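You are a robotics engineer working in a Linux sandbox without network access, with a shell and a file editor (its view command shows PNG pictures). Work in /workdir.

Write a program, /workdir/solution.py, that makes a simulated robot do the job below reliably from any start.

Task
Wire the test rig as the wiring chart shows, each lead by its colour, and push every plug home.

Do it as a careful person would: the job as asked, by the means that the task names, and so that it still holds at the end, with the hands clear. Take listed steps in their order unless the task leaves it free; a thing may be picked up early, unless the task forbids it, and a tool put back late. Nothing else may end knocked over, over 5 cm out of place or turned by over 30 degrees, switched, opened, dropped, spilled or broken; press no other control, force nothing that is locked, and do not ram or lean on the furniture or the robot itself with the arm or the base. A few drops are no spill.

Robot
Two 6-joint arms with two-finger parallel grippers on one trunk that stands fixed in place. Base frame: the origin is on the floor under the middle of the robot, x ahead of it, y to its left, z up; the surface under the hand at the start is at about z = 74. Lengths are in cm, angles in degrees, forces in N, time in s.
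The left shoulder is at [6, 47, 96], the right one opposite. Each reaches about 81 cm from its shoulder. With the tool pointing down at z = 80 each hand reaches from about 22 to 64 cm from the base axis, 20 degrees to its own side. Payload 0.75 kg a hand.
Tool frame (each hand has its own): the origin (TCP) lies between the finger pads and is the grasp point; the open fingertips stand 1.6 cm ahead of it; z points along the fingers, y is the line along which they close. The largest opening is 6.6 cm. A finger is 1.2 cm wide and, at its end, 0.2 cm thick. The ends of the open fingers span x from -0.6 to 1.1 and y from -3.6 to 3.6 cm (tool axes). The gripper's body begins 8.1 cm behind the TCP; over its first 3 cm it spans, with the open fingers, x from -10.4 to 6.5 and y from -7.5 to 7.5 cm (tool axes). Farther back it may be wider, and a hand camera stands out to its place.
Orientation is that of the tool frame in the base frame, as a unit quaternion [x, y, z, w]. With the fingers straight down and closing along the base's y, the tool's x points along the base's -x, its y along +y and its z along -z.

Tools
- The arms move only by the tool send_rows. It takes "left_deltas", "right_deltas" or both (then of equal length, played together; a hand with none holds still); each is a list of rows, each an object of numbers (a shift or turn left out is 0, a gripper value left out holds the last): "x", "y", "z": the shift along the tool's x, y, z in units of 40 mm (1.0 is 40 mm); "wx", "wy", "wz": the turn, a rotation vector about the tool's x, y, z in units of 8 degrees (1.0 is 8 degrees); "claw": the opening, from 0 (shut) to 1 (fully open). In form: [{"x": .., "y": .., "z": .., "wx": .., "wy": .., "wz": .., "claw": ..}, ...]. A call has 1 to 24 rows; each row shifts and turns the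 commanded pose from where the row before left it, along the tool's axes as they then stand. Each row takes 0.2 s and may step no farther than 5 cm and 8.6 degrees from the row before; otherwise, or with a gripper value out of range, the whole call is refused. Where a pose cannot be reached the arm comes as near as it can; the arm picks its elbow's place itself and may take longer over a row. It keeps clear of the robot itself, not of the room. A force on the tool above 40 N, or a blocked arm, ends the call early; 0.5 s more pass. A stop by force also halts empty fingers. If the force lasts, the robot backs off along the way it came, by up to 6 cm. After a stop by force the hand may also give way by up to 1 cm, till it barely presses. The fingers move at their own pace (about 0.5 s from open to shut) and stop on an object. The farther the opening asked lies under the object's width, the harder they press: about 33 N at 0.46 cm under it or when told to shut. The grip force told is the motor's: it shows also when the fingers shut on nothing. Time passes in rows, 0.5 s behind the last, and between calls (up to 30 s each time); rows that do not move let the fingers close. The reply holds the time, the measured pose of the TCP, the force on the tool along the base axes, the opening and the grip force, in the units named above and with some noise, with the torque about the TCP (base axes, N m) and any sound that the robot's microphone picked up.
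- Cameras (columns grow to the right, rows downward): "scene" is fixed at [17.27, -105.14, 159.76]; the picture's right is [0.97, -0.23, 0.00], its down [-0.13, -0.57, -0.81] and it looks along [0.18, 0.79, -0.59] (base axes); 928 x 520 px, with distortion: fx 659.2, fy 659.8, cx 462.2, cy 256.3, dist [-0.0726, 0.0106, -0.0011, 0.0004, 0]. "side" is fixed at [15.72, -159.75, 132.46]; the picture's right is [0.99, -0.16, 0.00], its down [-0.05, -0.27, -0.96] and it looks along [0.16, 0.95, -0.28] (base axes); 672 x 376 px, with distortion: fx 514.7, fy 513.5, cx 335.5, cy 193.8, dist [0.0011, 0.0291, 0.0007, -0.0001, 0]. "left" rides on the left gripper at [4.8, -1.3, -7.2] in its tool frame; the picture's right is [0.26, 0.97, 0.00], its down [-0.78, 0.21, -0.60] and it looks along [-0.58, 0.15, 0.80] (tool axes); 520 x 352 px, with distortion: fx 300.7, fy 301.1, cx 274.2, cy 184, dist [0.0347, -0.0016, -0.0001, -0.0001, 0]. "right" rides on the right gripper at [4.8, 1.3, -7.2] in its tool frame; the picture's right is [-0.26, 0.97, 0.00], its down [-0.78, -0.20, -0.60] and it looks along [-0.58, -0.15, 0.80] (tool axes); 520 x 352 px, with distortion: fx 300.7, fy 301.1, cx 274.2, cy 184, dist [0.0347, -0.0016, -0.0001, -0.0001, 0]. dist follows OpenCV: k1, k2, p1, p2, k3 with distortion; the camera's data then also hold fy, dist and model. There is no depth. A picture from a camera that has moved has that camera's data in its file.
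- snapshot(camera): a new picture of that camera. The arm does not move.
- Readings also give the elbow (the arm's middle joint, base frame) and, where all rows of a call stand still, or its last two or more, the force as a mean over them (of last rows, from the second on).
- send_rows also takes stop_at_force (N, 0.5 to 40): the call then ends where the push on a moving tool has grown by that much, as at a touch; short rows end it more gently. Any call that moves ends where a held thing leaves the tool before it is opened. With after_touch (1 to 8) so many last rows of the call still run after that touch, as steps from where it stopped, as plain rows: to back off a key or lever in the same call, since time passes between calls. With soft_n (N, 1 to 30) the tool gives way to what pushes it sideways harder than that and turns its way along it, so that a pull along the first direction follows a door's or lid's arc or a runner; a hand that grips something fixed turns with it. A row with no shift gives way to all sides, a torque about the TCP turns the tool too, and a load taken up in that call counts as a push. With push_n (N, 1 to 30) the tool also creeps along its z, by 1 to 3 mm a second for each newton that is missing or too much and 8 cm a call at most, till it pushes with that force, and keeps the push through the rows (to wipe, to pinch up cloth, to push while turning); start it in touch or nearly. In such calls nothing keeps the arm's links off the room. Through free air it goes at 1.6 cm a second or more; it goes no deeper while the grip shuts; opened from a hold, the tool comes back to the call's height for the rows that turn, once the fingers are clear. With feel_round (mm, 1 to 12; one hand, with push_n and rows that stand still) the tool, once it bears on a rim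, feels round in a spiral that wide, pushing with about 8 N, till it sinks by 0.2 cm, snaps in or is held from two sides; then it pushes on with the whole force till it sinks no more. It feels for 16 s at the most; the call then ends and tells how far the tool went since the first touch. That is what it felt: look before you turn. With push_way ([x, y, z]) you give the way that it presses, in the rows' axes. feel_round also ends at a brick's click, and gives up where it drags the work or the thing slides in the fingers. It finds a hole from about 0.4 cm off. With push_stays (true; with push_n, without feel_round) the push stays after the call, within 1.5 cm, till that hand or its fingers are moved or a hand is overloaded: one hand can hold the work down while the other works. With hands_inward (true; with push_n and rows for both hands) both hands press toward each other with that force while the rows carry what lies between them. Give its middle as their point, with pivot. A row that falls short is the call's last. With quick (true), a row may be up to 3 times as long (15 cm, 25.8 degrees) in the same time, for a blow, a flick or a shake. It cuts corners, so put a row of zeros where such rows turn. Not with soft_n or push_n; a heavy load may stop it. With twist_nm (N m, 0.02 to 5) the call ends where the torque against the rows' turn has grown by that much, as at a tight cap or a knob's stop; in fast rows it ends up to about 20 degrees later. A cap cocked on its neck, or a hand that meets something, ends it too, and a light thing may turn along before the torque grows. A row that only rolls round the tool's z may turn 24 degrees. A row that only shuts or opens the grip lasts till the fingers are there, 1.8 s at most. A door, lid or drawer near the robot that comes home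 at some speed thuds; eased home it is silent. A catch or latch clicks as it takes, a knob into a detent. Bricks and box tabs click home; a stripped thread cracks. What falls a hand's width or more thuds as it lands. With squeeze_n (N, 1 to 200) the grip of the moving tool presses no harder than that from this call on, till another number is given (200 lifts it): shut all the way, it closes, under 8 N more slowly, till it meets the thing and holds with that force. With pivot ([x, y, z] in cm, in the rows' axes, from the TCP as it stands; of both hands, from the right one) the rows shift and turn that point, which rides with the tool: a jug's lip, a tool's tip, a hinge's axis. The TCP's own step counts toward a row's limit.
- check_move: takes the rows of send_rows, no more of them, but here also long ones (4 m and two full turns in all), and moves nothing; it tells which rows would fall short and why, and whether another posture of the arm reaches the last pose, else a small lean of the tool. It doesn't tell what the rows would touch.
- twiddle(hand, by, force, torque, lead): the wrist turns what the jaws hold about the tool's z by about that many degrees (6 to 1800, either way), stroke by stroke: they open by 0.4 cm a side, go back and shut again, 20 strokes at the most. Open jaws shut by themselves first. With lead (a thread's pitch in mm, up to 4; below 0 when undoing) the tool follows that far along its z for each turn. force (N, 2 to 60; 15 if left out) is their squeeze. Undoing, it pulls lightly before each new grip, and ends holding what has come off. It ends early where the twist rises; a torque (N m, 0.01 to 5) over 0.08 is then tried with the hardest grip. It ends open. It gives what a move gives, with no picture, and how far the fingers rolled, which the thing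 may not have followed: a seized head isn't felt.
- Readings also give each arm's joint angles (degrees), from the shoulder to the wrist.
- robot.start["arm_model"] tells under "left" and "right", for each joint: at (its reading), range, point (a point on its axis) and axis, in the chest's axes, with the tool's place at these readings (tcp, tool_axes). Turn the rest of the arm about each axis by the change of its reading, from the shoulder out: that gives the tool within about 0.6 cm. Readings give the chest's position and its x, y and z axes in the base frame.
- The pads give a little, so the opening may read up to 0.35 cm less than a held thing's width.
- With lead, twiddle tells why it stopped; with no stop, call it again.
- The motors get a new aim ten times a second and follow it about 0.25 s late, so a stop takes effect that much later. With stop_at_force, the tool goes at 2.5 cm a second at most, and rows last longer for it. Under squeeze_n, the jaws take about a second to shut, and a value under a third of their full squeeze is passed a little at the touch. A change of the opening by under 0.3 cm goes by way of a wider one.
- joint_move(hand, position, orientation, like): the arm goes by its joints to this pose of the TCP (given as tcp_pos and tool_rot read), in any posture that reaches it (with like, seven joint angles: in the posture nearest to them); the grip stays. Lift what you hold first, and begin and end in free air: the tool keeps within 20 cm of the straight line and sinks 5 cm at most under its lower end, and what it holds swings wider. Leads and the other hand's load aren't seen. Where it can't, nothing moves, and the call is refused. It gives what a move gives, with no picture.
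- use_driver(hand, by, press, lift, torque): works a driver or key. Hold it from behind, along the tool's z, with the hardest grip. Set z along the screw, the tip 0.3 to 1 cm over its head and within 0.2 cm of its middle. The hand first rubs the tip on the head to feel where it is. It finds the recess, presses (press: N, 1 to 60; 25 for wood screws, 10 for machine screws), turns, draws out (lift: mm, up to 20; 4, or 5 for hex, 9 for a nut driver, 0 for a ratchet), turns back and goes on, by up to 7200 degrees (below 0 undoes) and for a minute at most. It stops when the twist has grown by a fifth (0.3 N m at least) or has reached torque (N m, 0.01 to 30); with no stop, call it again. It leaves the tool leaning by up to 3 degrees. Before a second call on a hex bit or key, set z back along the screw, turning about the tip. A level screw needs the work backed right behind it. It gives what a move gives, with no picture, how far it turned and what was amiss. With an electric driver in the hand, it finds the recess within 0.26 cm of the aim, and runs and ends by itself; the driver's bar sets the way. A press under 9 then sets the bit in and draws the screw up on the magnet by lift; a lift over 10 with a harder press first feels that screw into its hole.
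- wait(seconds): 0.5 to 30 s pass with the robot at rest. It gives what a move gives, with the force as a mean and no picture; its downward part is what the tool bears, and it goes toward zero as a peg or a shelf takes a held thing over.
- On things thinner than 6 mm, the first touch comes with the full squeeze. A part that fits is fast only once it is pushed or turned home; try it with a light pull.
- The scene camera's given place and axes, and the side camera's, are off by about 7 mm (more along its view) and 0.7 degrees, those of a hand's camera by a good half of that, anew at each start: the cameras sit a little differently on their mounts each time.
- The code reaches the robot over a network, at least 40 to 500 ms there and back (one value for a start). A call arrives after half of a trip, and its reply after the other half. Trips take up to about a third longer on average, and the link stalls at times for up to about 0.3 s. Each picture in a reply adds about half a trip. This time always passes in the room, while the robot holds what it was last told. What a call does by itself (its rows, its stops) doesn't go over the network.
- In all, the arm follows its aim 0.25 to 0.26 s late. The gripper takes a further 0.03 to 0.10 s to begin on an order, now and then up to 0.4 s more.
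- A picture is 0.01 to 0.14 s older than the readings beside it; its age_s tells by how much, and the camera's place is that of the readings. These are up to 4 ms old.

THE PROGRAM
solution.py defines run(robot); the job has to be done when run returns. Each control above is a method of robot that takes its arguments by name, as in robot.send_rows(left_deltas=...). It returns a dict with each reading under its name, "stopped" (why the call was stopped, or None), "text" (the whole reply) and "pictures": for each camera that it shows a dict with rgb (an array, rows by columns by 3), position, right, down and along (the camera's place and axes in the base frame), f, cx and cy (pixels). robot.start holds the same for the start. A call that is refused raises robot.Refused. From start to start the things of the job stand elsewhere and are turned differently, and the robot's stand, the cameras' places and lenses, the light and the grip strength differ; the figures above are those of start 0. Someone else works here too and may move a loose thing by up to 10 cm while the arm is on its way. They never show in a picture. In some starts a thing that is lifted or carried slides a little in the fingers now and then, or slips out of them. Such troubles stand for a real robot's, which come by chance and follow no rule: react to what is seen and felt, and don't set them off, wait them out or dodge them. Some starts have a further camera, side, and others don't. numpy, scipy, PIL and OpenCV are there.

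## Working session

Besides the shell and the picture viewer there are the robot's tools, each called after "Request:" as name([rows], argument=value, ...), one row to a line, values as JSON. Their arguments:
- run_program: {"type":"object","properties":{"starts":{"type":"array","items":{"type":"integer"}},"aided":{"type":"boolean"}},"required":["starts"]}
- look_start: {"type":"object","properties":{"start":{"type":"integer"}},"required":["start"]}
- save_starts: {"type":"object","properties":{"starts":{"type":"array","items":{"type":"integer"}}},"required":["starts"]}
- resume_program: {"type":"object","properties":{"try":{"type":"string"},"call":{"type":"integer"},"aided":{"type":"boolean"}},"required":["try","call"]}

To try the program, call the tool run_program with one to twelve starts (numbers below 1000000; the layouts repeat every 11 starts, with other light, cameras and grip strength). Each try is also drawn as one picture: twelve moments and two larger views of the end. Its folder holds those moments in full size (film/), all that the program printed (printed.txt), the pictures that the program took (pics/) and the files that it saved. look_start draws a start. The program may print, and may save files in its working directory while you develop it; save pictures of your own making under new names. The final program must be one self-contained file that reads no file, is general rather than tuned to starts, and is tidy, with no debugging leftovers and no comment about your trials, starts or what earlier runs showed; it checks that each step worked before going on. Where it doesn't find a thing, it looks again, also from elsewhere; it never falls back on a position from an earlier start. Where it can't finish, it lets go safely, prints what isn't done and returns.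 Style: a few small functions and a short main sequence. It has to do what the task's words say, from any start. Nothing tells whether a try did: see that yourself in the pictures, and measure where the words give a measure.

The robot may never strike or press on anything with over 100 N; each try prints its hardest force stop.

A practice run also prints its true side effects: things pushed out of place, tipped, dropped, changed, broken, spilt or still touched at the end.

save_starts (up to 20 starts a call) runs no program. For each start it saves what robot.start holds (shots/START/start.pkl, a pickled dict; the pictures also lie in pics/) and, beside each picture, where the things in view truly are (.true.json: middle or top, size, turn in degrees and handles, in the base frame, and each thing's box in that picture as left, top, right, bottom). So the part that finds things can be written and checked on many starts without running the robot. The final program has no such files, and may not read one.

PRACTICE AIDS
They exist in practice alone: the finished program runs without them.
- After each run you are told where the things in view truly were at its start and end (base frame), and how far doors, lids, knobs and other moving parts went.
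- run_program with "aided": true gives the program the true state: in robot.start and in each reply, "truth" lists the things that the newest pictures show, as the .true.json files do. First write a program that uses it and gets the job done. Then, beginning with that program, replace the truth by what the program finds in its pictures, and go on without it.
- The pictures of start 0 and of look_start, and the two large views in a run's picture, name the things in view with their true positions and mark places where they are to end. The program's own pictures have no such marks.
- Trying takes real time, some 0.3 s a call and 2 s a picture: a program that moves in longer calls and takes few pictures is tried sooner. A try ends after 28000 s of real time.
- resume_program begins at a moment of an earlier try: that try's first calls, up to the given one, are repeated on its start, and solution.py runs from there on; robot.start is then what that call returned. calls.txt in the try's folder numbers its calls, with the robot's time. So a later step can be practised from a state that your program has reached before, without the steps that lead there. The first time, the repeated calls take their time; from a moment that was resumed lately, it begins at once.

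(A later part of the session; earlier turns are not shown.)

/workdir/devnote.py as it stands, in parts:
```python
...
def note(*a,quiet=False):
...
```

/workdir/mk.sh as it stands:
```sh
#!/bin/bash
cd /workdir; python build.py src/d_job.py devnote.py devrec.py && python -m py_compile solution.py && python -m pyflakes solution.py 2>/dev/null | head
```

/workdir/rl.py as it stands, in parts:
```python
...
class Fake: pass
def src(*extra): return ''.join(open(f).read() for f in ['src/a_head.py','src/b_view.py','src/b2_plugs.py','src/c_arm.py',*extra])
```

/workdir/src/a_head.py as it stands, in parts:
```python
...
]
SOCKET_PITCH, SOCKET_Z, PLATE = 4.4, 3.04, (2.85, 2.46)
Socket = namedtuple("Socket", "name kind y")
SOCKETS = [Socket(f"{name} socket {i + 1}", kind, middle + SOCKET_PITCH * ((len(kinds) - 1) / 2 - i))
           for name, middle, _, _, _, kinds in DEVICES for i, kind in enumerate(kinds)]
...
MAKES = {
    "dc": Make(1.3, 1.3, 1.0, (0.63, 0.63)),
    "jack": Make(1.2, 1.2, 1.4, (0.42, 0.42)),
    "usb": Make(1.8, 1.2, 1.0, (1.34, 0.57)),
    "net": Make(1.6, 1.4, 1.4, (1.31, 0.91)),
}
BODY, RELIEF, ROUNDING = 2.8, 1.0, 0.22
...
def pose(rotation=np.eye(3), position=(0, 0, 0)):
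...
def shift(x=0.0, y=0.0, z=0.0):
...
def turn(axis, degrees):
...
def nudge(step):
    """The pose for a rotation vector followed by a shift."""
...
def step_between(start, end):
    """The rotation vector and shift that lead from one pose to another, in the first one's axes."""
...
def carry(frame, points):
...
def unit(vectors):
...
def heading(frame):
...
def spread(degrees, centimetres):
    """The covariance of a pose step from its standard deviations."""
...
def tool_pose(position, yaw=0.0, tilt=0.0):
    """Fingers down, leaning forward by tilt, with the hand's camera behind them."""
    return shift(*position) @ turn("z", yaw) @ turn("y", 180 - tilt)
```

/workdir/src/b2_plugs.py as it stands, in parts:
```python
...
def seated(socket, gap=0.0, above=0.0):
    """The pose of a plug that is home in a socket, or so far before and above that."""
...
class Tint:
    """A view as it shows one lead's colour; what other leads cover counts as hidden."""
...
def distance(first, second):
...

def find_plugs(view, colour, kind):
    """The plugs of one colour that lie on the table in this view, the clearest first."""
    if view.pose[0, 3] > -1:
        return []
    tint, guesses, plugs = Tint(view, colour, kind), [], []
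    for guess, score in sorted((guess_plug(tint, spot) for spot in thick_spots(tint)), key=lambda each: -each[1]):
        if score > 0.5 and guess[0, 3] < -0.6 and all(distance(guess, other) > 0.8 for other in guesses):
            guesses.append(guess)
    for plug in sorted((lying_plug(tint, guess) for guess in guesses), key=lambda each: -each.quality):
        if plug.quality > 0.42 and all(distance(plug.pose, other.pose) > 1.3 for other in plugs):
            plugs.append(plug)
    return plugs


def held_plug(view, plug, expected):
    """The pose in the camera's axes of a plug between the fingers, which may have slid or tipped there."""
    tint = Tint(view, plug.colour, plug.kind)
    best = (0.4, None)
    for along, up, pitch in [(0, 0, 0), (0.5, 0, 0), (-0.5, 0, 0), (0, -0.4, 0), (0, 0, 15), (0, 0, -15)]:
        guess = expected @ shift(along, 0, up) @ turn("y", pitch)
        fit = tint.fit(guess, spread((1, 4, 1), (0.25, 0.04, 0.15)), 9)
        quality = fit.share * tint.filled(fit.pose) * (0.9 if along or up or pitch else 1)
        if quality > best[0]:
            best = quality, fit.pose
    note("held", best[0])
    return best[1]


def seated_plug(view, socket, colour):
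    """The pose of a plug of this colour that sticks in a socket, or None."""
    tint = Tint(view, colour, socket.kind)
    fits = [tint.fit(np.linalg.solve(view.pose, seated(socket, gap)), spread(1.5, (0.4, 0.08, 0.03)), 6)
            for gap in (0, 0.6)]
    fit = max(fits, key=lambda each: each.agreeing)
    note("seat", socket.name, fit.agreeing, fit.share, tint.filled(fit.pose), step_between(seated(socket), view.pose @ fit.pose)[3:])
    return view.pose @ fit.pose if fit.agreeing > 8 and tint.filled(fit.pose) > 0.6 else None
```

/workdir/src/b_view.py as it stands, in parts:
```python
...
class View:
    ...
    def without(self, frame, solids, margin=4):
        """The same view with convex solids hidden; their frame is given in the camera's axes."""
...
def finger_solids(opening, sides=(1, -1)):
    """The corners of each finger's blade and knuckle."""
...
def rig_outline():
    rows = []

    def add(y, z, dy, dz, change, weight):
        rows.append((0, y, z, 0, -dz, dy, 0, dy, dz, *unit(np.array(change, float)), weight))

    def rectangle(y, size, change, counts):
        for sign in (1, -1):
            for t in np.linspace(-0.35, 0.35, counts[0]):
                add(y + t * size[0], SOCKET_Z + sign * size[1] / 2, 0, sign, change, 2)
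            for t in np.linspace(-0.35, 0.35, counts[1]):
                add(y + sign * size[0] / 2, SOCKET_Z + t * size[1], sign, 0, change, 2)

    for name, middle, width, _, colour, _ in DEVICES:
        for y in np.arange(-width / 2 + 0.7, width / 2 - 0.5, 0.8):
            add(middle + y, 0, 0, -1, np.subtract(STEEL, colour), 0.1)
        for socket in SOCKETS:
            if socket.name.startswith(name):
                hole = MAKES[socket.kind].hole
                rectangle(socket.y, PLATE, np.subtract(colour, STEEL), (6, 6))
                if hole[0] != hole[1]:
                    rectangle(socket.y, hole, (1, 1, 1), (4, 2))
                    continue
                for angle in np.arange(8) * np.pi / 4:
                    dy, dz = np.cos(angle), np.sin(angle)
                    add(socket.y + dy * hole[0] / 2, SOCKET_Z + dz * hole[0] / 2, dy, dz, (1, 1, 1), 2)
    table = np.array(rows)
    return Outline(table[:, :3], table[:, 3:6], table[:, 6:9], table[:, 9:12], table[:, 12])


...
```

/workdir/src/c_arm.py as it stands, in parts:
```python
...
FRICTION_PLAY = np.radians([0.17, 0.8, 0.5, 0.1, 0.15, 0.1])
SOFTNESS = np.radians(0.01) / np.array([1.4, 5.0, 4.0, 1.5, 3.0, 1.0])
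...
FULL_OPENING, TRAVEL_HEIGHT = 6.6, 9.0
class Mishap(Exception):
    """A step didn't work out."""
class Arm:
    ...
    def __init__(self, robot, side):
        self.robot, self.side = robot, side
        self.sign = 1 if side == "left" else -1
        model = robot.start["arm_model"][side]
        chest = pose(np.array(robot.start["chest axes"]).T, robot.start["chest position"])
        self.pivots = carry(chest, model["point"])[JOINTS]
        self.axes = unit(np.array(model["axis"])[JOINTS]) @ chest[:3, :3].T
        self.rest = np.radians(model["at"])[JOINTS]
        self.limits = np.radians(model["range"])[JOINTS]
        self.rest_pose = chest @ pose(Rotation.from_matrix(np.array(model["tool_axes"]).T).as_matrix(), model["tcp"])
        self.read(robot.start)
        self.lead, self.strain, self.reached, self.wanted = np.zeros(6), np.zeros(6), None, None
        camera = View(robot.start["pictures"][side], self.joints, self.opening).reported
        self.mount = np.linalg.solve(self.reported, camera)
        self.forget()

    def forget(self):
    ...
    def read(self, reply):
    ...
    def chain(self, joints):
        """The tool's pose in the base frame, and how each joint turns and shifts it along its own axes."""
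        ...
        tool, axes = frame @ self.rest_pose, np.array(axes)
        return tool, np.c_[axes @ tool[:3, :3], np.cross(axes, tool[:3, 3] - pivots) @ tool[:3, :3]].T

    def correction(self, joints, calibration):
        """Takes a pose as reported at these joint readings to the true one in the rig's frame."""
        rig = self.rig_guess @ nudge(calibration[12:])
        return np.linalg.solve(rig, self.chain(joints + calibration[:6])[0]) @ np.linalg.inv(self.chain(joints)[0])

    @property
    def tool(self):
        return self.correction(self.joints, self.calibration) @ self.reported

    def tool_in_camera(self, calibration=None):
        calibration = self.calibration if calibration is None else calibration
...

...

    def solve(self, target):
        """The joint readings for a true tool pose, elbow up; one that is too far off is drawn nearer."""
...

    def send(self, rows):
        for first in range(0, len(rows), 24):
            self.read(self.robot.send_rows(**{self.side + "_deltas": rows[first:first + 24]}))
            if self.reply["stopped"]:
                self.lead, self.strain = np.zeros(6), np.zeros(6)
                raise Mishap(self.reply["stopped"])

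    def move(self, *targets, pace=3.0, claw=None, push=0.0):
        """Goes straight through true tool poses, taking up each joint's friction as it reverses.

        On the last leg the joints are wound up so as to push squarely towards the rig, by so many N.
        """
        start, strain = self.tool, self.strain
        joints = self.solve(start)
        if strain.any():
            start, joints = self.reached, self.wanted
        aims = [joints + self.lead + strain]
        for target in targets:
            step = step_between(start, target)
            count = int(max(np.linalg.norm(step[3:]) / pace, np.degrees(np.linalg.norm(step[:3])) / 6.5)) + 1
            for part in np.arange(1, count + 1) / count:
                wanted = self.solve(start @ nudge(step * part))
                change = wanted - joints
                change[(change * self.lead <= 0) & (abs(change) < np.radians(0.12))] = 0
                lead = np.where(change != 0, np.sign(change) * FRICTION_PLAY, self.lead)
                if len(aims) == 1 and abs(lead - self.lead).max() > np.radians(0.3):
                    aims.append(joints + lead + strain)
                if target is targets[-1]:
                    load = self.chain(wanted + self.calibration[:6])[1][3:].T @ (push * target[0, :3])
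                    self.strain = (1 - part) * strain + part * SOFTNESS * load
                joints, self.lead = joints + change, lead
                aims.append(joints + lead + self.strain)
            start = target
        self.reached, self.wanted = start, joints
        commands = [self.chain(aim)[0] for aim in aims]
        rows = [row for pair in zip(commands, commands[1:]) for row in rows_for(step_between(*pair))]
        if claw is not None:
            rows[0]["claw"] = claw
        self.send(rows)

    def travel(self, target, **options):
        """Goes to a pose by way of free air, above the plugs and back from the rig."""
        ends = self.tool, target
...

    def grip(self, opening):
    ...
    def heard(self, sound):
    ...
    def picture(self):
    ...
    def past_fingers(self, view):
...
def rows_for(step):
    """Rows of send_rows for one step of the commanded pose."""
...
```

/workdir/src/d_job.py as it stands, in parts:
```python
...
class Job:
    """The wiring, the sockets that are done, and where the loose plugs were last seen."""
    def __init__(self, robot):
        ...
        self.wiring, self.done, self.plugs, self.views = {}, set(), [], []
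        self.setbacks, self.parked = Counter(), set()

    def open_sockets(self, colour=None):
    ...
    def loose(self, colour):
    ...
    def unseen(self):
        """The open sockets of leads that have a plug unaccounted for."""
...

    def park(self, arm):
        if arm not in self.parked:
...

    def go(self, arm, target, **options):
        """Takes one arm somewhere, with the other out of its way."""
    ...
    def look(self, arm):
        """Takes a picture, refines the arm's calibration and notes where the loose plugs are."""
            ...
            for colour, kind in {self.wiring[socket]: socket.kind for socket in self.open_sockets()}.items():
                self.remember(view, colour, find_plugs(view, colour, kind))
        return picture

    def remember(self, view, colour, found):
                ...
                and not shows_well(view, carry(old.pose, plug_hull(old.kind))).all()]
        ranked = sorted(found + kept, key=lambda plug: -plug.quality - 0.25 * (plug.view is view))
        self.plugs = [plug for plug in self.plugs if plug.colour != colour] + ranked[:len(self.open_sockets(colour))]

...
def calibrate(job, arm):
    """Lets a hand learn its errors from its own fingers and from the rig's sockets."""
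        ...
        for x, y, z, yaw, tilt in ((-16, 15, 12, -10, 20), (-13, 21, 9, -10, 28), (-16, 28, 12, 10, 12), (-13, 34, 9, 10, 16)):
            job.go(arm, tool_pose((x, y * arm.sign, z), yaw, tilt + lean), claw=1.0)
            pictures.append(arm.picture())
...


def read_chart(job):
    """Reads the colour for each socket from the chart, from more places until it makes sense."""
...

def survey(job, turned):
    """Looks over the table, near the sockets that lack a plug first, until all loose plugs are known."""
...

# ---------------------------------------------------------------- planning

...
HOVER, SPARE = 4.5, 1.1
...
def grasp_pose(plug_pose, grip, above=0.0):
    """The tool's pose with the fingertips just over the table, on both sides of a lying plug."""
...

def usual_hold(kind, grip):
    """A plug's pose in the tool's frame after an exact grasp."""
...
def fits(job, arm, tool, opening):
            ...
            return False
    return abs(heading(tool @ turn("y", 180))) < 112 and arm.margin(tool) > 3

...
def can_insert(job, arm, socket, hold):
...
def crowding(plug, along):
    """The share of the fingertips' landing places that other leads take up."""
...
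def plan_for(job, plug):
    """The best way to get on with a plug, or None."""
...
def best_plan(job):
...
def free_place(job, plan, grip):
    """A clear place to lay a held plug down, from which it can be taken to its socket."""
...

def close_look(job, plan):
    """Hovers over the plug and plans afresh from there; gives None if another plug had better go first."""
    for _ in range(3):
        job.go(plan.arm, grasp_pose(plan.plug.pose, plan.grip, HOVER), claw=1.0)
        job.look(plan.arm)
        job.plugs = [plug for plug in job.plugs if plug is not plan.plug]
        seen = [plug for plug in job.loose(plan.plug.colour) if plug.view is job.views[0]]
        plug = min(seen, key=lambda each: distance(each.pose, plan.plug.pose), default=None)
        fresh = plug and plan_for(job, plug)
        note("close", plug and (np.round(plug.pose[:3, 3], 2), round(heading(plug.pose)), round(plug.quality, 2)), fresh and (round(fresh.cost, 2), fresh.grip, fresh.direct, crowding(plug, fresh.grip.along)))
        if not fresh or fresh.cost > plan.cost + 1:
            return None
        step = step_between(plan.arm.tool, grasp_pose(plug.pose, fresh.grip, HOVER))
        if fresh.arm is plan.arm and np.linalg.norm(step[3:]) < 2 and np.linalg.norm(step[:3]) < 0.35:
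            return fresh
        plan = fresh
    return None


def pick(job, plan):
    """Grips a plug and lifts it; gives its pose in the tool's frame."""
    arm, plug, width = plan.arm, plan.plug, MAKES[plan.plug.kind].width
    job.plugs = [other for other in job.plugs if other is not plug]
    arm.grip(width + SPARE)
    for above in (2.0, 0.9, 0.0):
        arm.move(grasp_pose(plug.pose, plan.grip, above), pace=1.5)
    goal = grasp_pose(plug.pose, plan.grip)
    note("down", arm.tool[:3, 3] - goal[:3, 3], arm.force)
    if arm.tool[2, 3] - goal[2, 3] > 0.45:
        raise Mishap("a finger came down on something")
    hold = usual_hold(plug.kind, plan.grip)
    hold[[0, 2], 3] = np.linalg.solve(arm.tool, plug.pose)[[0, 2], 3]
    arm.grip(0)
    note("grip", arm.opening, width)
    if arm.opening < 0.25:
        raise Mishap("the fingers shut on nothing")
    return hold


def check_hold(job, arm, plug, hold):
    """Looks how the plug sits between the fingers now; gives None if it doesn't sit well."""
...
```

View /workdir/v/a.png

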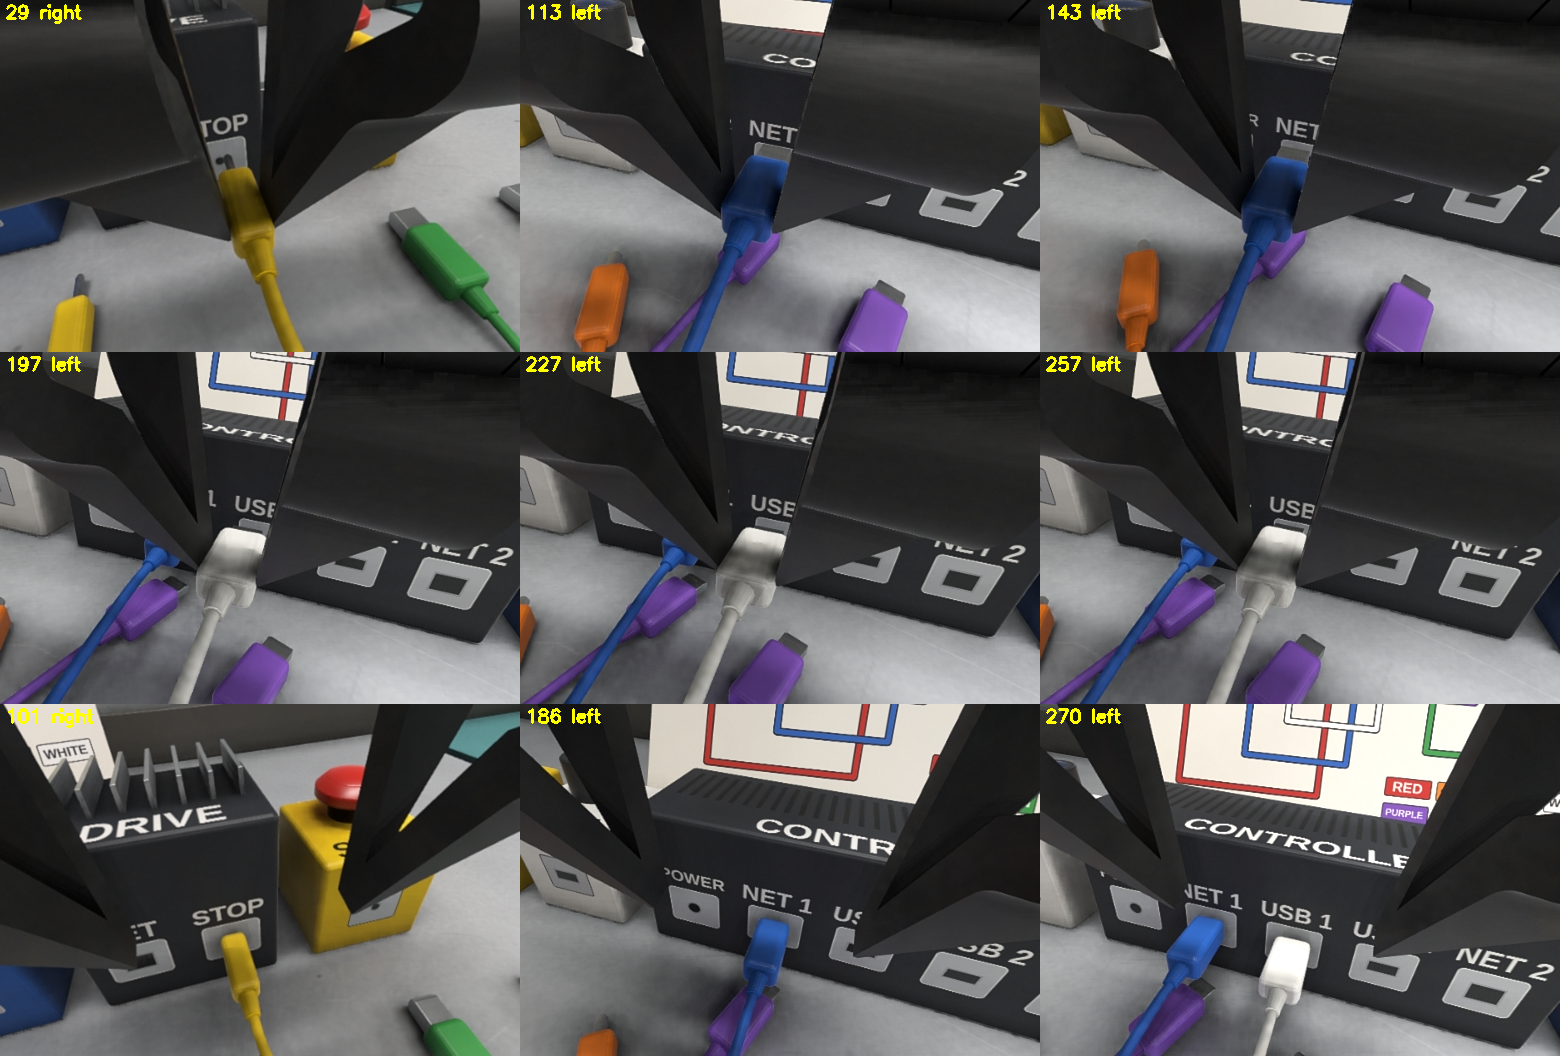

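```bash
cd /workdir && python - <<'E'
s=open('src/a_head.py').read()
s=s.replace("SOCKET_PITCH, SOCKET_Z, PLATE = 4.4, 3.04, (2.85, 2.46)","SOCKET_PITCH, SOCKET_Z, PLATE, FOOT_Z = 4.4, 3.15, (2.85, 2.46), 0.11")
s=s.replace('''    return shift(*position) @ turn("z", yaw) @ turn("y", 180 - tilt)
''','''    return shift(*position) @ turn("z", yaw) @ turn("y", 180 - tilt)


def straight_line(start, end, pace):
    """Tool poses at most so far apart; the hand never turns by way of facing the robot."""
    down = turn("y", 180)
    first, last = (np.r_[Rotation.from_matrix((each @ down)[:3, :3]).as_euler("ZYX"), each[:3, 3]] for each in (start, end))
    count = int(max(np.linalg.norm((last - first)[3:]) / pace, np.degrees(np.linalg.norm((last - first)[:3])) / 7)) + 1
    return [pose(Rotation.from_euler("ZYX", point[:3]).as_matrix(), point[3:]) @ down
            for point in np.linspace(first, last, count + 1)[1:]]
''')
open('src/a_head.py','w').write(s)
s=open('src/b_view.py').read()
s=s.replace("add(middle + y, 0, 0, -1,","add(middle + y, FOOT_Z, 0, -1,")
open('src/b_view.py','w').write(s)

s=open('src/c_arm.py').read()
a=s.index("    def send(self"); b=s.index("    def travel(self")
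s=s[:a]+'''    def send(self, rows):
        for first in range(0, len(rows), 24):
            try:
                self.read(self.robot.send_rows(**{self.side + "_deltas": rows[first:first + 24]}))
            except self.robot.Refused as refusal:
                raise Mishap(refusal) from refusal
            if self.reply["stopped"]:
                self.lead, self.strain = np.zeros(6), np.zeros(6)
                raise Mishap(self.reply["stopped"])

    def move(self, *targets, pace=3.0, claw=None, push=0.0):
        """Goes straight through true tool poses, taking up each joint's friction as it reverses.

        On the last leg the joints are wound up so as to push squarely towards the rig, by so many N.
        A tool that is pushing goes on from where it was told to be.
        """
        start, joints = self.told if self.strain.any() else (self.tool, self.solve(self.tool))
        aims, strain = [joints + self.lead + self.strain], self.strain
        for target in targets:
            line = straight_line(start, target, pace)
            for count, point in enumerate(line, 1):
                change = self.solve(point) - joints
                change[(change * self.lead <= 0) & (abs(change) < np.radians(0.12))] = 0
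                lead = np.where(change != 0, np.sign(change) * FRICTION_PLAY, self.lead)
                if len(aims) == 1 and abs(lead - self.lead).max() > np.radians(0.3):
                    aims.append(joints + lead + strain)
                joints, self.lead = joints + change, lead
                if target is targets[-1]:
                    load = self.chain(joints + self.calibration[:6])[1][3:].T @ (push * target[0, :3])
                    self.strain = strain * (1 - count / len(line)) + SOFTNESS * load * count / len(line)
                aims.append(joints + lead + self.strain)
            start = target
        self.told = start, joints
        commands = [self.chain(aim)[0] for aim in aims]
        rows = [row for pair in zip(commands, commands[1:]) for row in rows_for(step_between(*pair))]
        if claw is not None:
            rows[0]["claw"] = claw / FULL_OPENING
        self.send(rows)

'''+s[b:]
s=s.replace("self.lead, self.strain, self.reached, self.wanted = np.zeros(6), np.zeros(6), None, None","self.lead, self.strain, self.told = np.zeros(6), np.zeros(6), None")
s=s.replace('''    def tool_in_camera(''','''    @property
    def shoulder(self):
        return carry(np.linalg.inv(self.rig_guess @ nudge(self.calibration[12:])), self.pivots[1])

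    def tool_in_camera(''')
open('src/c_arm.py','w').write(s)

s=open('src/b2_plugs.py').read()
a=s.index("def held_plug"); 
s=s[:a]+'''def held_plug(view, plug, expected):
    """The pose in the camera's axes of a plug between the fingers, which may have slid or tipped there."""
    tint = Tint(view, plug.colour, plug.kind)
    best = (0.35, expected)
    for along, up, pitch in [(0, 0, 0), (0.5, 0, 0), (-0.5, 0, 0), (0, -0.4, 0), (0, 0, 15), (0, 0, -15)]:
        guess = expected @ shift(along, 0, up) @ turn("y", pitch)
        fit = tint.fit(guess, spread((1, 4, 1), (0.25, 0.04, 0.15)), 9)
        filled = 1 if plug.colour == "white" else tint.filled(fit.pose)
        quality = fit.share * filled * (0.9 if along or up or pitch else 1)
        if quality > best[0]:
            best = quality, fit.pose
    note("held", best[0])
    return best[1]


def seated_plug(view, socket, colour):
    """The pose of a plug of this colour that sticks in a socket, or None."""
    tint = Tint(view, colour, socket.kind)
    fits = [tint.fit(np.linalg.solve(view.pose, seated(socket, gap)), spread(1.5, (0.4, 0.08, 0.03)), 6)
            for gap in (0, 0.6)]
    fit = max(fits, key=lambda each: each.agreeing)
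    note("seat", socket.name, fit.agreeing, fit.share, tint.filled(fit.pose), step_between(seated(socket), view.pose @ fit.pose)[3:])
    return view.pose @ fit.pose if fit.agreeing > 8 and tint.filled(fit.pose) > 0.6 else None
'''
s=s.replace("def find_plugs(view, colour, kind):","def find_plugs(view, colour, kind, least):").replace("plug.quality > 0.42","plug.quality > least")
open('src/b2_plugs.py','w').write(s)

s=open('src/d_job.py').read()
s=s.replace("claw=1.0","claw=FULL_OPENING")
s=s.replace("        self.setbacks, self.parked = Counter(), set()\n","        self.setbacks, self.parked, self.last_seen, self.least_quality = Counter(), set(), {}, 0.42\n")
s=s.replace("find_plugs(view, colour, kind))","find_plugs(view, colour, kind, self.least_quality))")
s=s.replace('''        ranked = sorted(found + kept''','''        self.last_seen.update((colour, old.pose) for old in self.loose(colour)
                              if all(distance(old.pose, other.pose) > 2.2 for other in found + kept))
        ranked = sorted(found + kept''')
a=s.index("def survey("); b=s.index("# ---------------------------------------------------------------- planning")
s=s[:a]+'''def survey(job, limit, turned=0):
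    """Looks over the table, where missing plugs are likeliest first, until all loose plugs are known."""
    posts = [(arm, x, y * arm.sign) for arm in job.arms for x in (-13, -22) for y in (8, 24, 40)]
    for _ in range(limit):
        likely = [job.last_seen.get(job.wiring[socket], seated(socket, 5)) for socket in job.unseen()]
        if not likely or not posts:
            break
        post = min(posts, key=lambda each: min(distance(shift(each[1] + 4, each[2]), place) for place in likely)
                   + 12 * (each[0] in job.parked))
        posts.remove(post)
        arm, x, y = post
        job.go(arm, tool_pose((x, y, 16), turned - 10 * arm.sign, 4), claw=FULL_OPENING)
        job.look(arm)
    note("survey", " ".join("%s(%.0f,%.0f,%d q%.1f)" % (p.colour[:2], *p.pose[:2, 3], heading(p.pose), p.quality) for p in job.plugs), "missing", len(job.unseen()))


'''+s[b:]
s=s.replace("return abs(heading(tool @ turn(\"y\", 180))) < 112 and","return abs(heading(tool @ turn(\"y\", 180))) < 150 and")
s=s.replace('''def usual_hold(''','''def look_pose(plug_pose, grip):
    """A pose over a plug that has it well in the picture."""
    stance = grasp_pose(plug_pose, grip, HOVER)
    back = unit(stance[:3, 0] * (1, 1, 0)) * (0.8 + HOVER * np.tan(np.radians(grip.tilt)))
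    return shift(*back) @ stance


def usual_hold(''')
a=s.index("def close_look(")
s=s[:a]+'''def close_look(job, plan):
    """Hovers over the plug and plans afresh from there; gives None if another plug had better go first."""
    for _ in range(3):
        job.go(plan.arm, look_pose(plan.plug.pose, plan.grip), claw=FULL_OPENING)
        job.look(plan.arm)
        job.forget(plan.plug)
        seen = [plug for plug in job.loose(plan.plug.colour) if plug.view is job.views[0]]
        plug = min(seen, key=lambda each: distance(each.pose, plan.plug.pose), default=None)
        fresh = plug and plan_for(job, plug)
        note("close", plug and (np.round(plug.pose[:3, 3], 2), round(heading(plug.pose)), round(plug.quality, 2)), fresh and (round(fresh.cost, 2), fresh.grip, fresh.direct, crowding(plug, fresh.grip.along)))
        if not fresh or (fresh.cost > plan.cost + 1 and fresh.cost > best_plan(job).cost + 1):
            return None
        step = step_between(plan.arm.tool, look_pose(plug.pose, fresh.grip))
        if fresh.arm is plan.arm and np.linalg.norm(step[3:]) < 3 and np.linalg.norm(step[:3]) < 0.45:
            return fresh
        plan = fresh
    return None


def pick(job, plan):
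    """Grips a plug; gives its pose in the tool's frame."""
    arm, plug, width = plan.arm, plan.plug, MAKES[plan.plug.kind].width
    job.forget(plug)
    arm.move(grasp_pose(plug.pose, plan.grip, HOVER - 0.5), grasp_pose(plug.pose, plan.grip, 2.4), pace=1.5, claw=width + SPARE)
    for above in (1.0, 0.0):
        arm.move(grasp_pose(plug.pose, plan.grip, above), pace=0.8)
    goal = grasp_pose(plug.pose, plan.grip)
    note("down", arm.tool[:3, 3] - goal[:3, 3], arm.force)
    if arm.tool[2, 3] - goal[2, 3] > 0.45:
        raise Mishap("a finger came down on something")
    hold = usual_hold(plug.kind, plan.grip)
    hold[[0, 2], 3] = np.linalg.solve(arm.tool, plug.pose)[[0, 2], 3]
    arm.grip(0)
    note("grip", arm.opening, width)
    if arm.opening < 0.25:
        raise Mishap("the fingers shut on nothing")
    return hold


def check_hold(job, arm, plug, hold):
    """Looks how the plug sits between the fingers now; gives None if it doesn't sit well."""
    camera = arm.tool_in_camera()
    view = job.look(arm).without(camera, finger_solids(arm.opening, [-arm.sign])[:1], 2)
    found = held_plug(view, plug, camera @ hold)
    change = step_between(camera @ hold, found)
    note("hold", np.degrees(change[:3]), change[3:], arm.opening)
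    return np.linalg.solve(camera, found) if -0.25 < arm.opening - MAKES[plug.kind].width < 0.1 else None


def insert(arm, socket, hold, aside, above):
    """Leads a held plug's nose into a socket and pushes until it snaps home; tells whether it did.

    It comes in from above and from the side away from the shoulder, so that no joint has to reverse.
    """
    nose, outward = MAKES[socket.kind].nose, np.sign(socket.y - arm.shoulder[1])

    def at(depth, out=0.0, up=0.0):
        return shift(y=aside + out * outward) @ seated(socket, nose - depth, above + up) @ np.linalg.inv(hold)

    for depth, out, up in ((-1.7, 0.55, 0.6), (-1.1, 0.3, 0.4), (-0.6, 0.12, 0.25), (-0.25, 0, 0.15)):
        arm.move(at(depth, out, up), pace=1.2)
    log = [arm.tool[:3, 3] - at(-0.25, 0, 0.15)[:3, 3]]
    arm.move(at(0, 0, 0.12), at(0.25), pace=0.15, push=3)
    for force in (6, 8, 10, 13, 17, 21):
        depth = (arm.tool @ hold)[0, 3] + BODY / 2 + nose
        log += [force, (arm.tool @ hold @ shift(BODY / 2 + nose))[:3, 3] - (0, socket.y, SOCKET_Z)]
        if force > 6 and depth < 0.025 * force:
            break
        arm.move(at(min(depth + 0.45, nose)), pace=0.2, push=force)
        if arm.heard("snap"):
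            arm.move(at(nose))
            note("IN", (aside, above), *log)
            return True
    note("MISS", (aside, above), *log)
    arm.move(at(-2.4), pace=0.8)
    return False


def plug_in(job, plan, hold):
    """Brings a held plug to its socket and tries around the hole until it goes in; tells whether it did."""
    arm, socket = plan.arm, plan.socket
    for tries in (((0, 0), (0, 0.15)), ((0.2, 0), (-0.2, 0)), ((0, -0.2), (0, 0.35))):
        arm.travel(seated(socket, MAKES[socket.kind].nose + 3.0, 2.5) @ np.linalg.inv(hold))
        hold = check_hold(job, arm, plan.plug, hold)
        if hold is None or not can_insert(job, arm, socket, hold):
            return False
        if any(insert(arm, socket, hold, *offset) for offset in tries):
            return True
    return False


def let_go(arm):
    """Opens the fingers just enough and takes them up and away."""
    arm.grip(arm.opening + 1.4)
    arm.move(shift(-0.5, 0, 2.5) @ arm.tool, pace=1.5)
    arm.move(shift(-2.5, 0, 2.5) @ arm.tool, pace=1.5, claw=FULL_OPENING)


def lay_down(job, plan):
    place = free_place(job, plan, plan.grip)
    note("lay", place[:2, 3], heading(place))
    plan.arm.travel(grasp_pose(place, plan.grip, 3))
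    plan.arm.move(grasp_pose(place, plan.grip, 0.25), pace=1.5)
    job.last_seen[plan.plug.colour] = place
    let_go(plan.arm)


def carry_out(job, plan):
    """Takes a plug to its socket, or else lays it down where the next try is easier."""
    hold = pick(job, plan)
    if plan.direct and plug_in(job, plan, hold):
        job.done.add(plan.socket)
        let_go(plan.arm)
        seated_plug(plan.arm.past_fingers(job.look(plan.arm)), plan.socket, plan.plug.colour)
    else:
        job.setbacks[plan.plug.colour] += 0.5 if plan.direct else 0.1
        lay_down(job, plan)
        job.look(plan.arm)


def recover(arm):
    """Puts down whatever the hand holds and gets it clear."""
    for step in (put_down, let_go):
        try:
            step(arm)
        except Mishap:
            pass


def put_down(arm):
    tool = arm.tool
    if 0.25 < arm.opening < 2.4 and tool[2, 3] > 3 and arm.reply[arm.side + "_grip_force"] > 10:
        back = shift(min(-9 - tool[0, 3], 0)) @ tool
        arm.move(back, shift(z=2.6 - tool[2, 3]) @ back, pace=1.5)


def attempt(job, plan):
    """Gets on with one plug; after a mishap the hands are emptied and clear."""
    try:
        fresh = close_look(job, plan)
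        if fresh:
            carry_out(job, fresh)
        else:
            job.setbacks[plan.plug.colour] += 0.2
    except Mishap as mishap:
        print(f"Trouble with the {plan.plug.colour} lead: {mishap}")
        note("MISHAP", mishap)
        job.setbacks[plan.plug.colour] += 0.7
        for arm in job.arms:
            if arm not in job.parked:
                recover(arm)
                job.look(arm)


def wire_up(job):
    """Works through the plugs, looking for those that go missing, ever less choosily."""
    searches, missing = [(0, 0.42), (0, 0.42), (20, 0.35), (-20, 0.28), (10, 0.2)], 0
    for step in range(32):
        if not job.open_sockets():
            return
        if job.plugs and len(job.unseen()) > missing:
            survey(job, 2)
        plan = best_plan(job)
        while not plan and searches:
            turned, job.least_quality = searches.pop(0)
            job.plugs = []
            survey(job, 12, turned)
            plan = best_plan(job)
        if not plan:
            return
        missing = len(job.unseen())
        note("PLAN", step, plan.plug.colour, plan.socket.name, plan.arm.side, plan.grip, plan.direct, round(plan.cost, 2), np.round(plan.plug.pose[:2, 3], 1), round(heading(plan.plug.pose)), "t", plan.arm.reply["time_s"], time.process_time())
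        attempt(job, plan)


def run(robot):
    job = Job(robot)
    try:
        for arm in job.arms:
            calibrate(job, arm)
        job.wiring = read_chart(job)
        wire_up(job)
    except Mishap as mishap:
        print("Stopped:", mishap)
    for arm in job.arms:
        job.park(arm)
    for socket in SOCKETS:
        if socket not in job.done:
            print("Not wired:", socket.name)
'''
s=s.replace('''    def park(self, arm):''','''    def forget(self, plug):
        self.last_seen[plug.colour] = plug.pose
        self.plugs = [other for other in self.plugs if other is not plug]

    def park(self, arm):''')
open('src/d_job.py','w').write(s)
E
sed -i '1a import time' devnote.py; ./mk.sh
```

```text
(no output)
```

Request:
run_program(starts=[0,1,2,3])

```text
start 0: the program ran to its end; ended at 527 s after 398 calls; force stops 0; side effects: none; picture: runs/015_start0/film.png
truly, at the start (base frame, cm): red lead middle [36.0, 39.3, 74.3]; red plug middle [48.0, 42.7, 74.6], turned -89.0 degrees; red plug middle [48.2, 36.5, 74.6], turned -89.0 degrees; orange lead middle [35.6, 17.8, 74.7]; orange plug middle [47.8, 17.9, 74.6], turned -101.0 degrees; orange plug middle [46.6, 11.8, 74.6], turned -101.0 degrees; blue lead middle [26.2, 18.0, 74.2]; blue plug middle [36.3, 25.8, 74.7], turned -67.0 degrees; blue plug middle [38.7, 20.1, 74.7], turned -67.0 degrees; white lead middle [34.0, -6.0, 74.3]; white plug middle [46.5, -5.1, 74.6], turned -100.0 degrees; white plug middle [45.4, -11.2, 74.6], turned -100.0 degrees; purple lead middle [39.1, 7.8, 74.3]; purple plug middle [51.6, 6.4, 74.6], turned -111.0 degrees; purple plug middle [49.4, 0.6, 74.6], turned -111.0 degrees; green lead middle [36.4, -37.9, 74.3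]
truly, at the end (base frame, cm): red lead middle [43.7, 14.7, 77.6]; red plug middle [50.8, 28.9, 75.4], turned -114.0 degrees; red plug middle [53.8, 10.4, 77.3], turned -90.0 degrees; orange lead middle [44.2, 23.0, 77.1]; orange plug middle [44.2, 12.5, 74.7], turned -92.0 degrees; orange plug middle [53.8, 30.2, 77.2], turned 90.0 degrees; blue lead middle [42.8, 17.2, 75.4]; blue plug middle [53.9, 25.8, 77.2], turned -89.0 degrees; blue plug middle [54.0, 6.1, 77.2], turned -92.0 degrees; white lead middle [43.9, 14.3, 75.8]; white plug middle [53.6, 18.7, 77.2], turned -103.0 degrees; white plug middle [53.8, 1.7, 77.2], turned -91.0 degrees; purple lead middle [42.1, -7.4, 75.5]; purple plug middle [53.7, -2.7, 77.2], turned -91.0 degrees; purple plug middle [53.8, -15.0, 77.2], turned -91.0 degrees; green lead middle [45.3, -20.5, 76.0]

start 1: the program ran to its end; ended at 539 s after 423 calls; force stops 0; side effects: none; picture: runs/015_start1/film.png
truly, at the start (base frame, cm): red lead middle [33.1, 37.8, 74.3]; red plug middle [44.9, 42.1, 74.6], turned -85.0 degrees; red plug middle [45.5, 35.9, 74.6], turned -85.0 degrees; orange lead middle [37.8, 18.1, 74.8]; orange plug middle [50.1, 19.4, 74.6], turned -99.0 degrees; orange plug middle [49.1, 13.2, 74.6], turned -99.0 degrees; blue lead middle [29.7, 17.3, 74.3]; blue plug middle [41.8, 21.0, 74.7], turned -87.0 degrees; blue plug middle [42.1, 14.8, 74.7], turned -87.0 degrees; white lead middle [34.2, -5.6, 74.4]; white plug middle [47.0, -6.9, 74.6], turned -110.0 degrees; white plug middle [44.1, -12.6, 74.6], turned -108.0 degrees; purple lead middle [33.7, -1.0, 74.4]; purple plug middle [44.1, 6.1, 74.6], turned -73.0 degrees; purple plug middle [46.0, 0.2, 74.6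], turned -72.0 degrees; green lead middle [34.8, -38.9, 74.3]
truly, at the end (base frame, cm): red lead middle [43.7, 24.4, 75.9]; red plug middle [53.8, 37.3, 77.2], turned -89.0 degrees; red plug middle [53.8, 10.4, 77.2], turned -90.0 degrees; orange lead middle [44.2, 30.7, 75.8]; orange plug middle [53.8, 41.7, 77.2], turned -89.0 degrees; orange plug middle [53.8, 30.2, 77.2], turned -89.0 degrees; blue lead middle [30.7, 18.4, 74.3]; blue plug middle [42.0, 21.6, 74.7], turned -86.0 degrees; blue plug middle [43.3, 20.0, 74.7], turned -74.0 degrees; white lead middle [44.0, 14.4, 75.7]; white plug middle [53.8, 18.4, 77.2], turned -92.0 degrees; white plug middle [53.8, 1.6, 77.2], turned -91.0 degrees; purple lead middle [41.9, -8.9, 75.6]; purple plug middle [53.8, -2.8, 77.2], turned -90.0 degrees; purple plug middle [53.7, -15.0, 77.2], turned -91.0 degrees; green lead middle [46.9, -19.8, 76.3]
Not wired: SCANNER socket 2
Not wired: CONTROLLER socket 2

start 2: the program ran to its end; ended at 802 s after 598 calls; force stops 0; side effects: none; picture: runs/015_start2/film.png
truly, at the start (base frame, cm): red lead middle [37.5, 41.0, 74.4]; red plug middle [50.2, 45.3, 74.6], turned -82.0 degrees; red plug middle [48.7, 40.0, 74.6], turned -80.0 degrees; orange lead middle [31.5, 15.1, 74.3]; orange plug middle [43.4, 19.3, 74.6], turned -85.0 degrees; orange plug middle [43.9, 13.1, 74.6], turned -85.0 degrees; blue lead middle [41.0, 33.4, 74.4]; blue plug middle [53.4, 33.9, 74.7], turned -103.0 degrees; blue plug middle [52.6, 27.8, 74.7], turned -102.0 degrees; white lead middle [38.5, -9.0, 74.3]; white plug middle [50.4, -5.4, 74.6], turned -87.0 degrees; white plug middle [50.7, -11.6, 74.6], turned -87.0 degrees; purple lead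 middle [40.2, 3.0, 74.3]; purple plug middle [52.0, 7.2, 74.6], turned -85.0 degrees; purple plug middle [52.6, 1.0, 74.6], turned -85.0 degrees; green lead middle [29.4, -33.2, 74.4]
truly, at the end (base frame, cm): red lead middle [43.8, 24.1, 75.4]; red plug middle [53.8, 37.3, 77.2], turned -89.0 degrees; red plug middle [53.7, 10.5, 77.3], turned -93.0 degrees; orange lead middle [42.0, 35.0, 75.5]; orange plug middle [53.8, 41.7, 77.2], turned -90.0 degrees; orange plug middle [53.8, 30.2, 77.2], turned -89.0 degrees; blue lead middle [48.8, 10.9, 75.9]; blue plug middle [51.7, 19.2, 75.0], turned -73.0 degrees; blue plug middle [53.9, 5.9, 77.2], turned -87.0 degrees; white lead middle [41.3, -3.3, 75.8]; white plug middle [42.4, -7.9, 75.7], turned -174.0 degrees; white plug middle [53.7, 1.6, 77.3], turned -89.0 degrees; purple lead middle [42.0, -7.6, 76.1]; purple plug middle [53.8, -2.8, 77.2], turned -90.0 degrees; purple plug middle [53.7, -15.0, 77.2], turned -92.0 degrees; green lead middle [44.6, -13.0, 76.3]
Not wired: CAMERA socket 1

start 3: the program ran to its end; ended at 734 s after 381 calls; force stops 0; side effects: none; picture: runs/015_start3/film.png
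truly, at the start (base frame, cm): red lead middle [34.0, 35.4, 74.4]; red plug middle [42.3, 44.9, 74.6], turned -59.0 degrees; red plug middle [45.6, 39.7, 74.6], turned -58.0 degrees; orange lead middle [33.7, 14.4, 74.3]; orange plug middle [44.4, 17.5, 74.6], turned -70.0 degrees; orange plug middle [46.5, 11.7, 74.6], turned -70.0 degrees; blue lead middle [29.1, 31.9, 74.4]; blue plug middle [41.9, 33.2, 74.7], turned -97.0 degrees; blue plug middle [40.7, 27.0, 74.7], turned -99.0 degrees; white lead middle [35.6, -5.9, 74.3]; white plug middle [47.4, -1.8, 74.6], turned -86.0 degrees; white plug middle [47.9, -8.0, 74.6], turned -86.0 degrees; purple lead middle [27.2, 9.1, 74.3]; purple plug middle [39.8, 8.7, 74.6], turned -106.0 degrees; purple plug middle [38.0, 2.7, 74.6], turned -106.0 degrees; green lead middle [34.8, -21.3, 74.3]
truly, at the end (base frame, cm): red lead middle [38.7, 29.0, 75.8]; red plug middle [48.8, 42.3, 77.2], turned -90.0 degrees; red plug middle [48.8, 15.5, 77.2], turned -93.0 degrees; orange lead middle [38.1, 34.6, 75.9]; orange plug middle [39.3, 30.2, 76.7], turned -67.0 degrees; orange plug middle [48.8, 46.6, 77.2], turned -87.0 degrees; blue lead middle [38.0, 22.9, 75.4]; blue plug middle [48.9, 30.8, 77.2], turned -90.0 degrees; blue plug middle [49.0, 11.0, 77.2], turned -91.0 degrees; white lead middle [35.5, 22.8, 75.0]; white plug middle [48.7, 23.4, 77.2], turned -93.0 degrees; white plug middle [35.5, 6.2, 74.8], turned -173.0 degrees; purple lead middle [27.3, 10.2, 74.3]; purple plug middle [39.8, 9.0, 74.6], turned -106.0 degrees; purple plug middle [38.5, 7.4, 74.6], turned -106.0 degrees; green lead middle [40.2, -15.4, 76.0]
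Trouble with the yellow lead: a finger came down on something
Trouble with the yellow lead: a finger came down on something
Not wired: SCANNER socket 1
Not wired: CONTROLLER socket 3
Not wired: CONTROLLER socket 4
Not wired: FORCE socket 1
Not wired: DRIVE socket 2
```

```bash
cd /workdir; ls runs | tail -5; for r in runs/015_*; do echo $r; cat $r/printed.txt | cut -c1-200; grep -cE " IN " $r/notes.txt; grep -E "MISS|MISHAP|lay" $r/notes.txt | cut -c1-200; done
```

```text
014_start0
015_start0
015_start1
015_start2
015_start3
runs/015_start0
14
150 lay [-19.  -8.] 0.00
195 MISS (0 0) [0.07 0.09 0.22] 6 [-0.04 -0.16 -0.19] 8 [ 0.01 -0.08 -0.23]
336 lay [-9. 42.] -25.00
352 lay [-9. 42.] -25.00
runs/015_start1
Not wired: SCANNER socket 2
Not wired: CONTROLLER socket 2
12
runs/015_start2
Not wired: CAMERA socket 1
13
50 MISS (0 0) [ 0.08 -0.01  0.02] 6 [-0.03  0.02  0.06] 8 [-0.01  0.05  0.03]
57 MISS (0 0.15) [-0.04 -0.04  0.03] 6 [0.06 0.01 0.27] 8 [0.1  0.02 0.24]
66 MISS (0.20 0) [-0.02  0.01 -0.02] 6 [0.02 0.3  0.01] 8 [ 0.05  0.3  -0.02]
73 MISS (-0.20 0) [-0.06  0.01 -0.1 ] 6 [-0.01 -0.16  0.01] 8 [ 0.01 -0.14 -0.01]
82 MISS (0 -0.20) [-0.07  0.05 -0.04] 6 [-0.07  0.09 -0.29] 8 [-0.04  0.11 -0.35]
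94 MISS (0 0.35) [-0.04  0.1  -0.05] 6 [ 0.27 -0.04  0.33] 8 [ 0.62 -0.04  0.31] 10 [ 0.73 -0.03  0.28] 13 [ 0.77 -0.03  0.27] 17 [ 0.85 -0.02  0.27] 21 [0.89 0.   0.25]
95 lay [-15. -18.] 0.00
115 MISS (0 0) [ 0.04 -0.15  0.11] 6 [-0.11  0.1  -0.19] 8 [-0.09  0.14 -0.21]
122 MISS (0 0.15) [ 0.12 -0.01  0.06] 6 [-0.02 -0.06  0.17] 8 [ 0.   -0.03  0.16]
131 MISS (0.20 0) [-0.02  0.02  0.03] 6 [-0.01  0.31  0.03] 8 [0.01 0.33 0.01]
138 MISS (-0.20 0) [-0.06  0.12 -0.02] 6 [-0.   -0.24  0.05] 8 [ 0.01 -0.22  0.04]
147 MISS (0 -0.20) [-0.02 -0.   -0.05] 6 [-0.05 -0.01 -0.29] 8 [-0.04  0.   -0.31]
200 MISS (0 0) [0.02 0.08 0.01] 6 [ 0.03  0.25 -0.06] 8 [ 0.06  0.3  -0.13]
220 lay [-19.  -6.] 0.00
248 MISS (0 0) [-0.18  0.03 -0.13] 6 [-0.11  0.28  0.08] 8 [-0.1   0.31  0.03]
255 MISS (0 0.15) [-0.17 -0.11 -0.31] 6 [-0.12  0.3   0.34] 8 [-0.11  0.33  0.34]
264 MISS (0.20 0) [-0.08  0.03 -0.09] 6 [-0.16  0.36 -0.03] 8 [-0.15  0.39 -0.05]
370 lay [-9. -8.] -25.00
382 lay [-19.   4.] 0.00
471 lay [-9. 22.] 0.00
runs/015_start3
Trouble with the yellow lead: a finger came down on something
Trouble with the yellow lead: a finger came down on something
Not wired: SCANNER socket 1
Not wired: CONTROLLER socket 3
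Not wired: CONTROLLER socket 4
Not wired: FORCE socket 1
Not wired: DRIVE socket 2
9
136 lay [-11.  14.] 0.00
236 lay [-13.  24.] 0.00
314 MISHAP a finger came down on something
355 MISHAP a finger came down on something
```

```bash
cd /workdir && grep -E "PLAN|lay|survey|seat|close None" runs/015_start0/notes.txt | cut -c1-220; ls runs/015_start0/film
```

```text
37 survey or(-7,16,-9 q0.9) or(-9,10,-11 q0.9) re(-7,41,0 q1.0) re(-7,35,1 q0.7) bl(-17,18,23 q0.9) bl(-19,24,23 q0.9) wh(-10,-13,-11 q1.0) wh(-9,-7,-9 q0.9) pu(-4,5,-20 q0.9) pu(-6,-1,-18 q0.8) gr(-7,-37,-2 q0.7) gr(-7,
37 PLAN 0 blue SCANNER socket 2 left (-0.40 16 False) True 0.96 [-19.1  24.1] 23 t 49.80 8.57
58 seat SCANNER socket 2 37 0.93 0.99 [ 0.05 -0.02 -0.  ]
58 PLAN 1 yellow DRIVE socket 2 right (-0.40 16 False) True 1.88 [ -2.4 -15.8] -26 t 39.80 10.07
80 seat DRIVE socket 2 26 0.63 0.99 [-0.06  0.02  0.01]
80 PLAN 2 green CONTROLLER socket 5 right (-0.40 16 False) True 2.35 [ -6.7 -36.6] -4 t 103.00 11.68
101 seat CONTROLLER socket 5 38 0.84 0.95 [-0.01 -0.   -0.  ]
101 PLAN 3 green DRIVE socket 1 right (-0.40 16 False) True 1.39 [ -6.8 -42.8] -2 t 128.10 13.07
123 seat DRIVE socket 1 36 0.80 0.95 [-0.01  0.02 -0.  ]
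123 PLAN 4 yellow STOP socket 1 right (0.10 21 False) True 2.05 [ -5.5 -21.8] 20 t 157.50 14.67
143 seat STOP socket 1 23 0.56 0.99 [0.05 0.03 0.  ]
143 PLAN 5 purple FORCE socket 1 left (-0.40 26 False) False 1.89 [-5.9 -1. ] -19 t 78.20 16.40
150 lay [-19.  -8.] 0.00
156 PLAN 6 purple FORCE socket 1 right (-0.40 16 False) True 1.32 [-17.9  -8.7] -42 t 185.90 19.07
177 seat FORCE socket 1 40 0.98 0.96 [-0.03  0.01  0.  ]
177 PLAN 7 purple CONTROLLER socket 4 left (-0.40 26 False) False 1.63 [-3.6  4.8] -21 t 208.50 20.29
209 seat CONTROLLER socket 4 37 0.82 0.94 [ 0.03 -0.    0.01]
209 PLAN 8 blue CONTROLLER socket 2 left (-0.80 16 False) True 0.88 [-16.8  18.5] 24 t 244.30 22.12
232 seat CONTROLLER socket 2 29 0.81 0.99 [0.03 0.01 0.  ]
232 PLAN 9 orange SCANNER socket 1 left (-0.40 16 False) True 2.25 [-6.6  7.8] 21 t 308.10 23.66
234 PLAN 10 white CAMERA socket 1 left (-0.40 26 False) True 0.91 [-8.8 -6.8] -11 t 310.60 24.83
254 seat CAMERA socket 1 45 0.98 0.99 [-0.06 -0.01  0.  ]
254 PLAN 11 white CONTROLLER socket 3 right (-0.40 26 False) False 0.74 [ -9.8 -12.5] -7 t 282.90 26.84
257 PLAN 12 red SUPPLY socket 2 left (-0.40 16 False) True 2.34 [-7.1 41.1] 0 t 340.00 28.07
278 seat SUPPLY socket 2 42 0.95 0.99 [-0.06 -0.02  0.  ]
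278 PLAN 13 orange SUPPLY socket 1 left (0.10 16 False) True 2.37 [-6.5  8. ] 24 t 369.30 29.60
298 seat SUPPLY socket 1 37 0.84 0.99 [ 0.03 -0.04  0.01]
298 PLAN 14 red CONTROLLER socket 1 left (-0.80 16 False) True 3.72 [-7.2 34.9] 1 t 394.50 30.94
300 PLAN 15 white CONTROLLER socket 3 right (0.10 26 False) False 3.91 [ -5.1 -14.2] -51 t 346.90 31.97
303 close None None
305 survey or(-3,6,55 q0.6) re(-7,35,13 q0.9) wh(-11,-5,-82 q0.8) missing 0
305 PLAN 16 white CONTROLLER socket 3 left (-0.40 26 False) True 0.27 [-11.5  -5. ] -82 t 400.10 32.79
328 seat CONTROLLER socket 3 46 1.00 0.99 [0.   0.   0.01]
328 PLAN 17 red CONTROLLER socket 1 left (-0.40 16 False) True 6.74 [-6.9 34.7] 13 t 438.30 33.98
336 lay [-9. 42.] -25.00
342 PLAN 18 red CONTROLLER socket 1 left (-0.80 16 False) True 4.06 [-5.6 35.3] 7 t 458.80 35.80
344 PLAN 19 orange SCANNER socket 1 left (-0.40 16 False) True -0.22 [-8.2 32.3] 1 t 461.70 36.07
352 lay [-9. 42.] -25.00
358 PLAN 20 orange SCANNER socket 1 left (-0.40 16 False) True 0.83 [-10.1  42.2] 27 t 478.90 38.01
378 seat SCANNER socket 1 35 0.88 0.99 [ 0.05 -0.02  0.01]
378 PLAN 21 red CONTROLLER socket 1 left (-0.40 16 False) True 1.14 [-5.3 35.1] 13 t 501.90 38.86
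397 seat CONTROLLER socket 1 32 0.80 0.99 [0.04 0.06 0.02]
00_0s.png
01_25s.png
02_56s.png
03_78s.png
04_102s.png
05_128s.png
06_171s.png
07_213s.png
08_264s.png
09_328s.png
10_428s.png
11_527s.png
```

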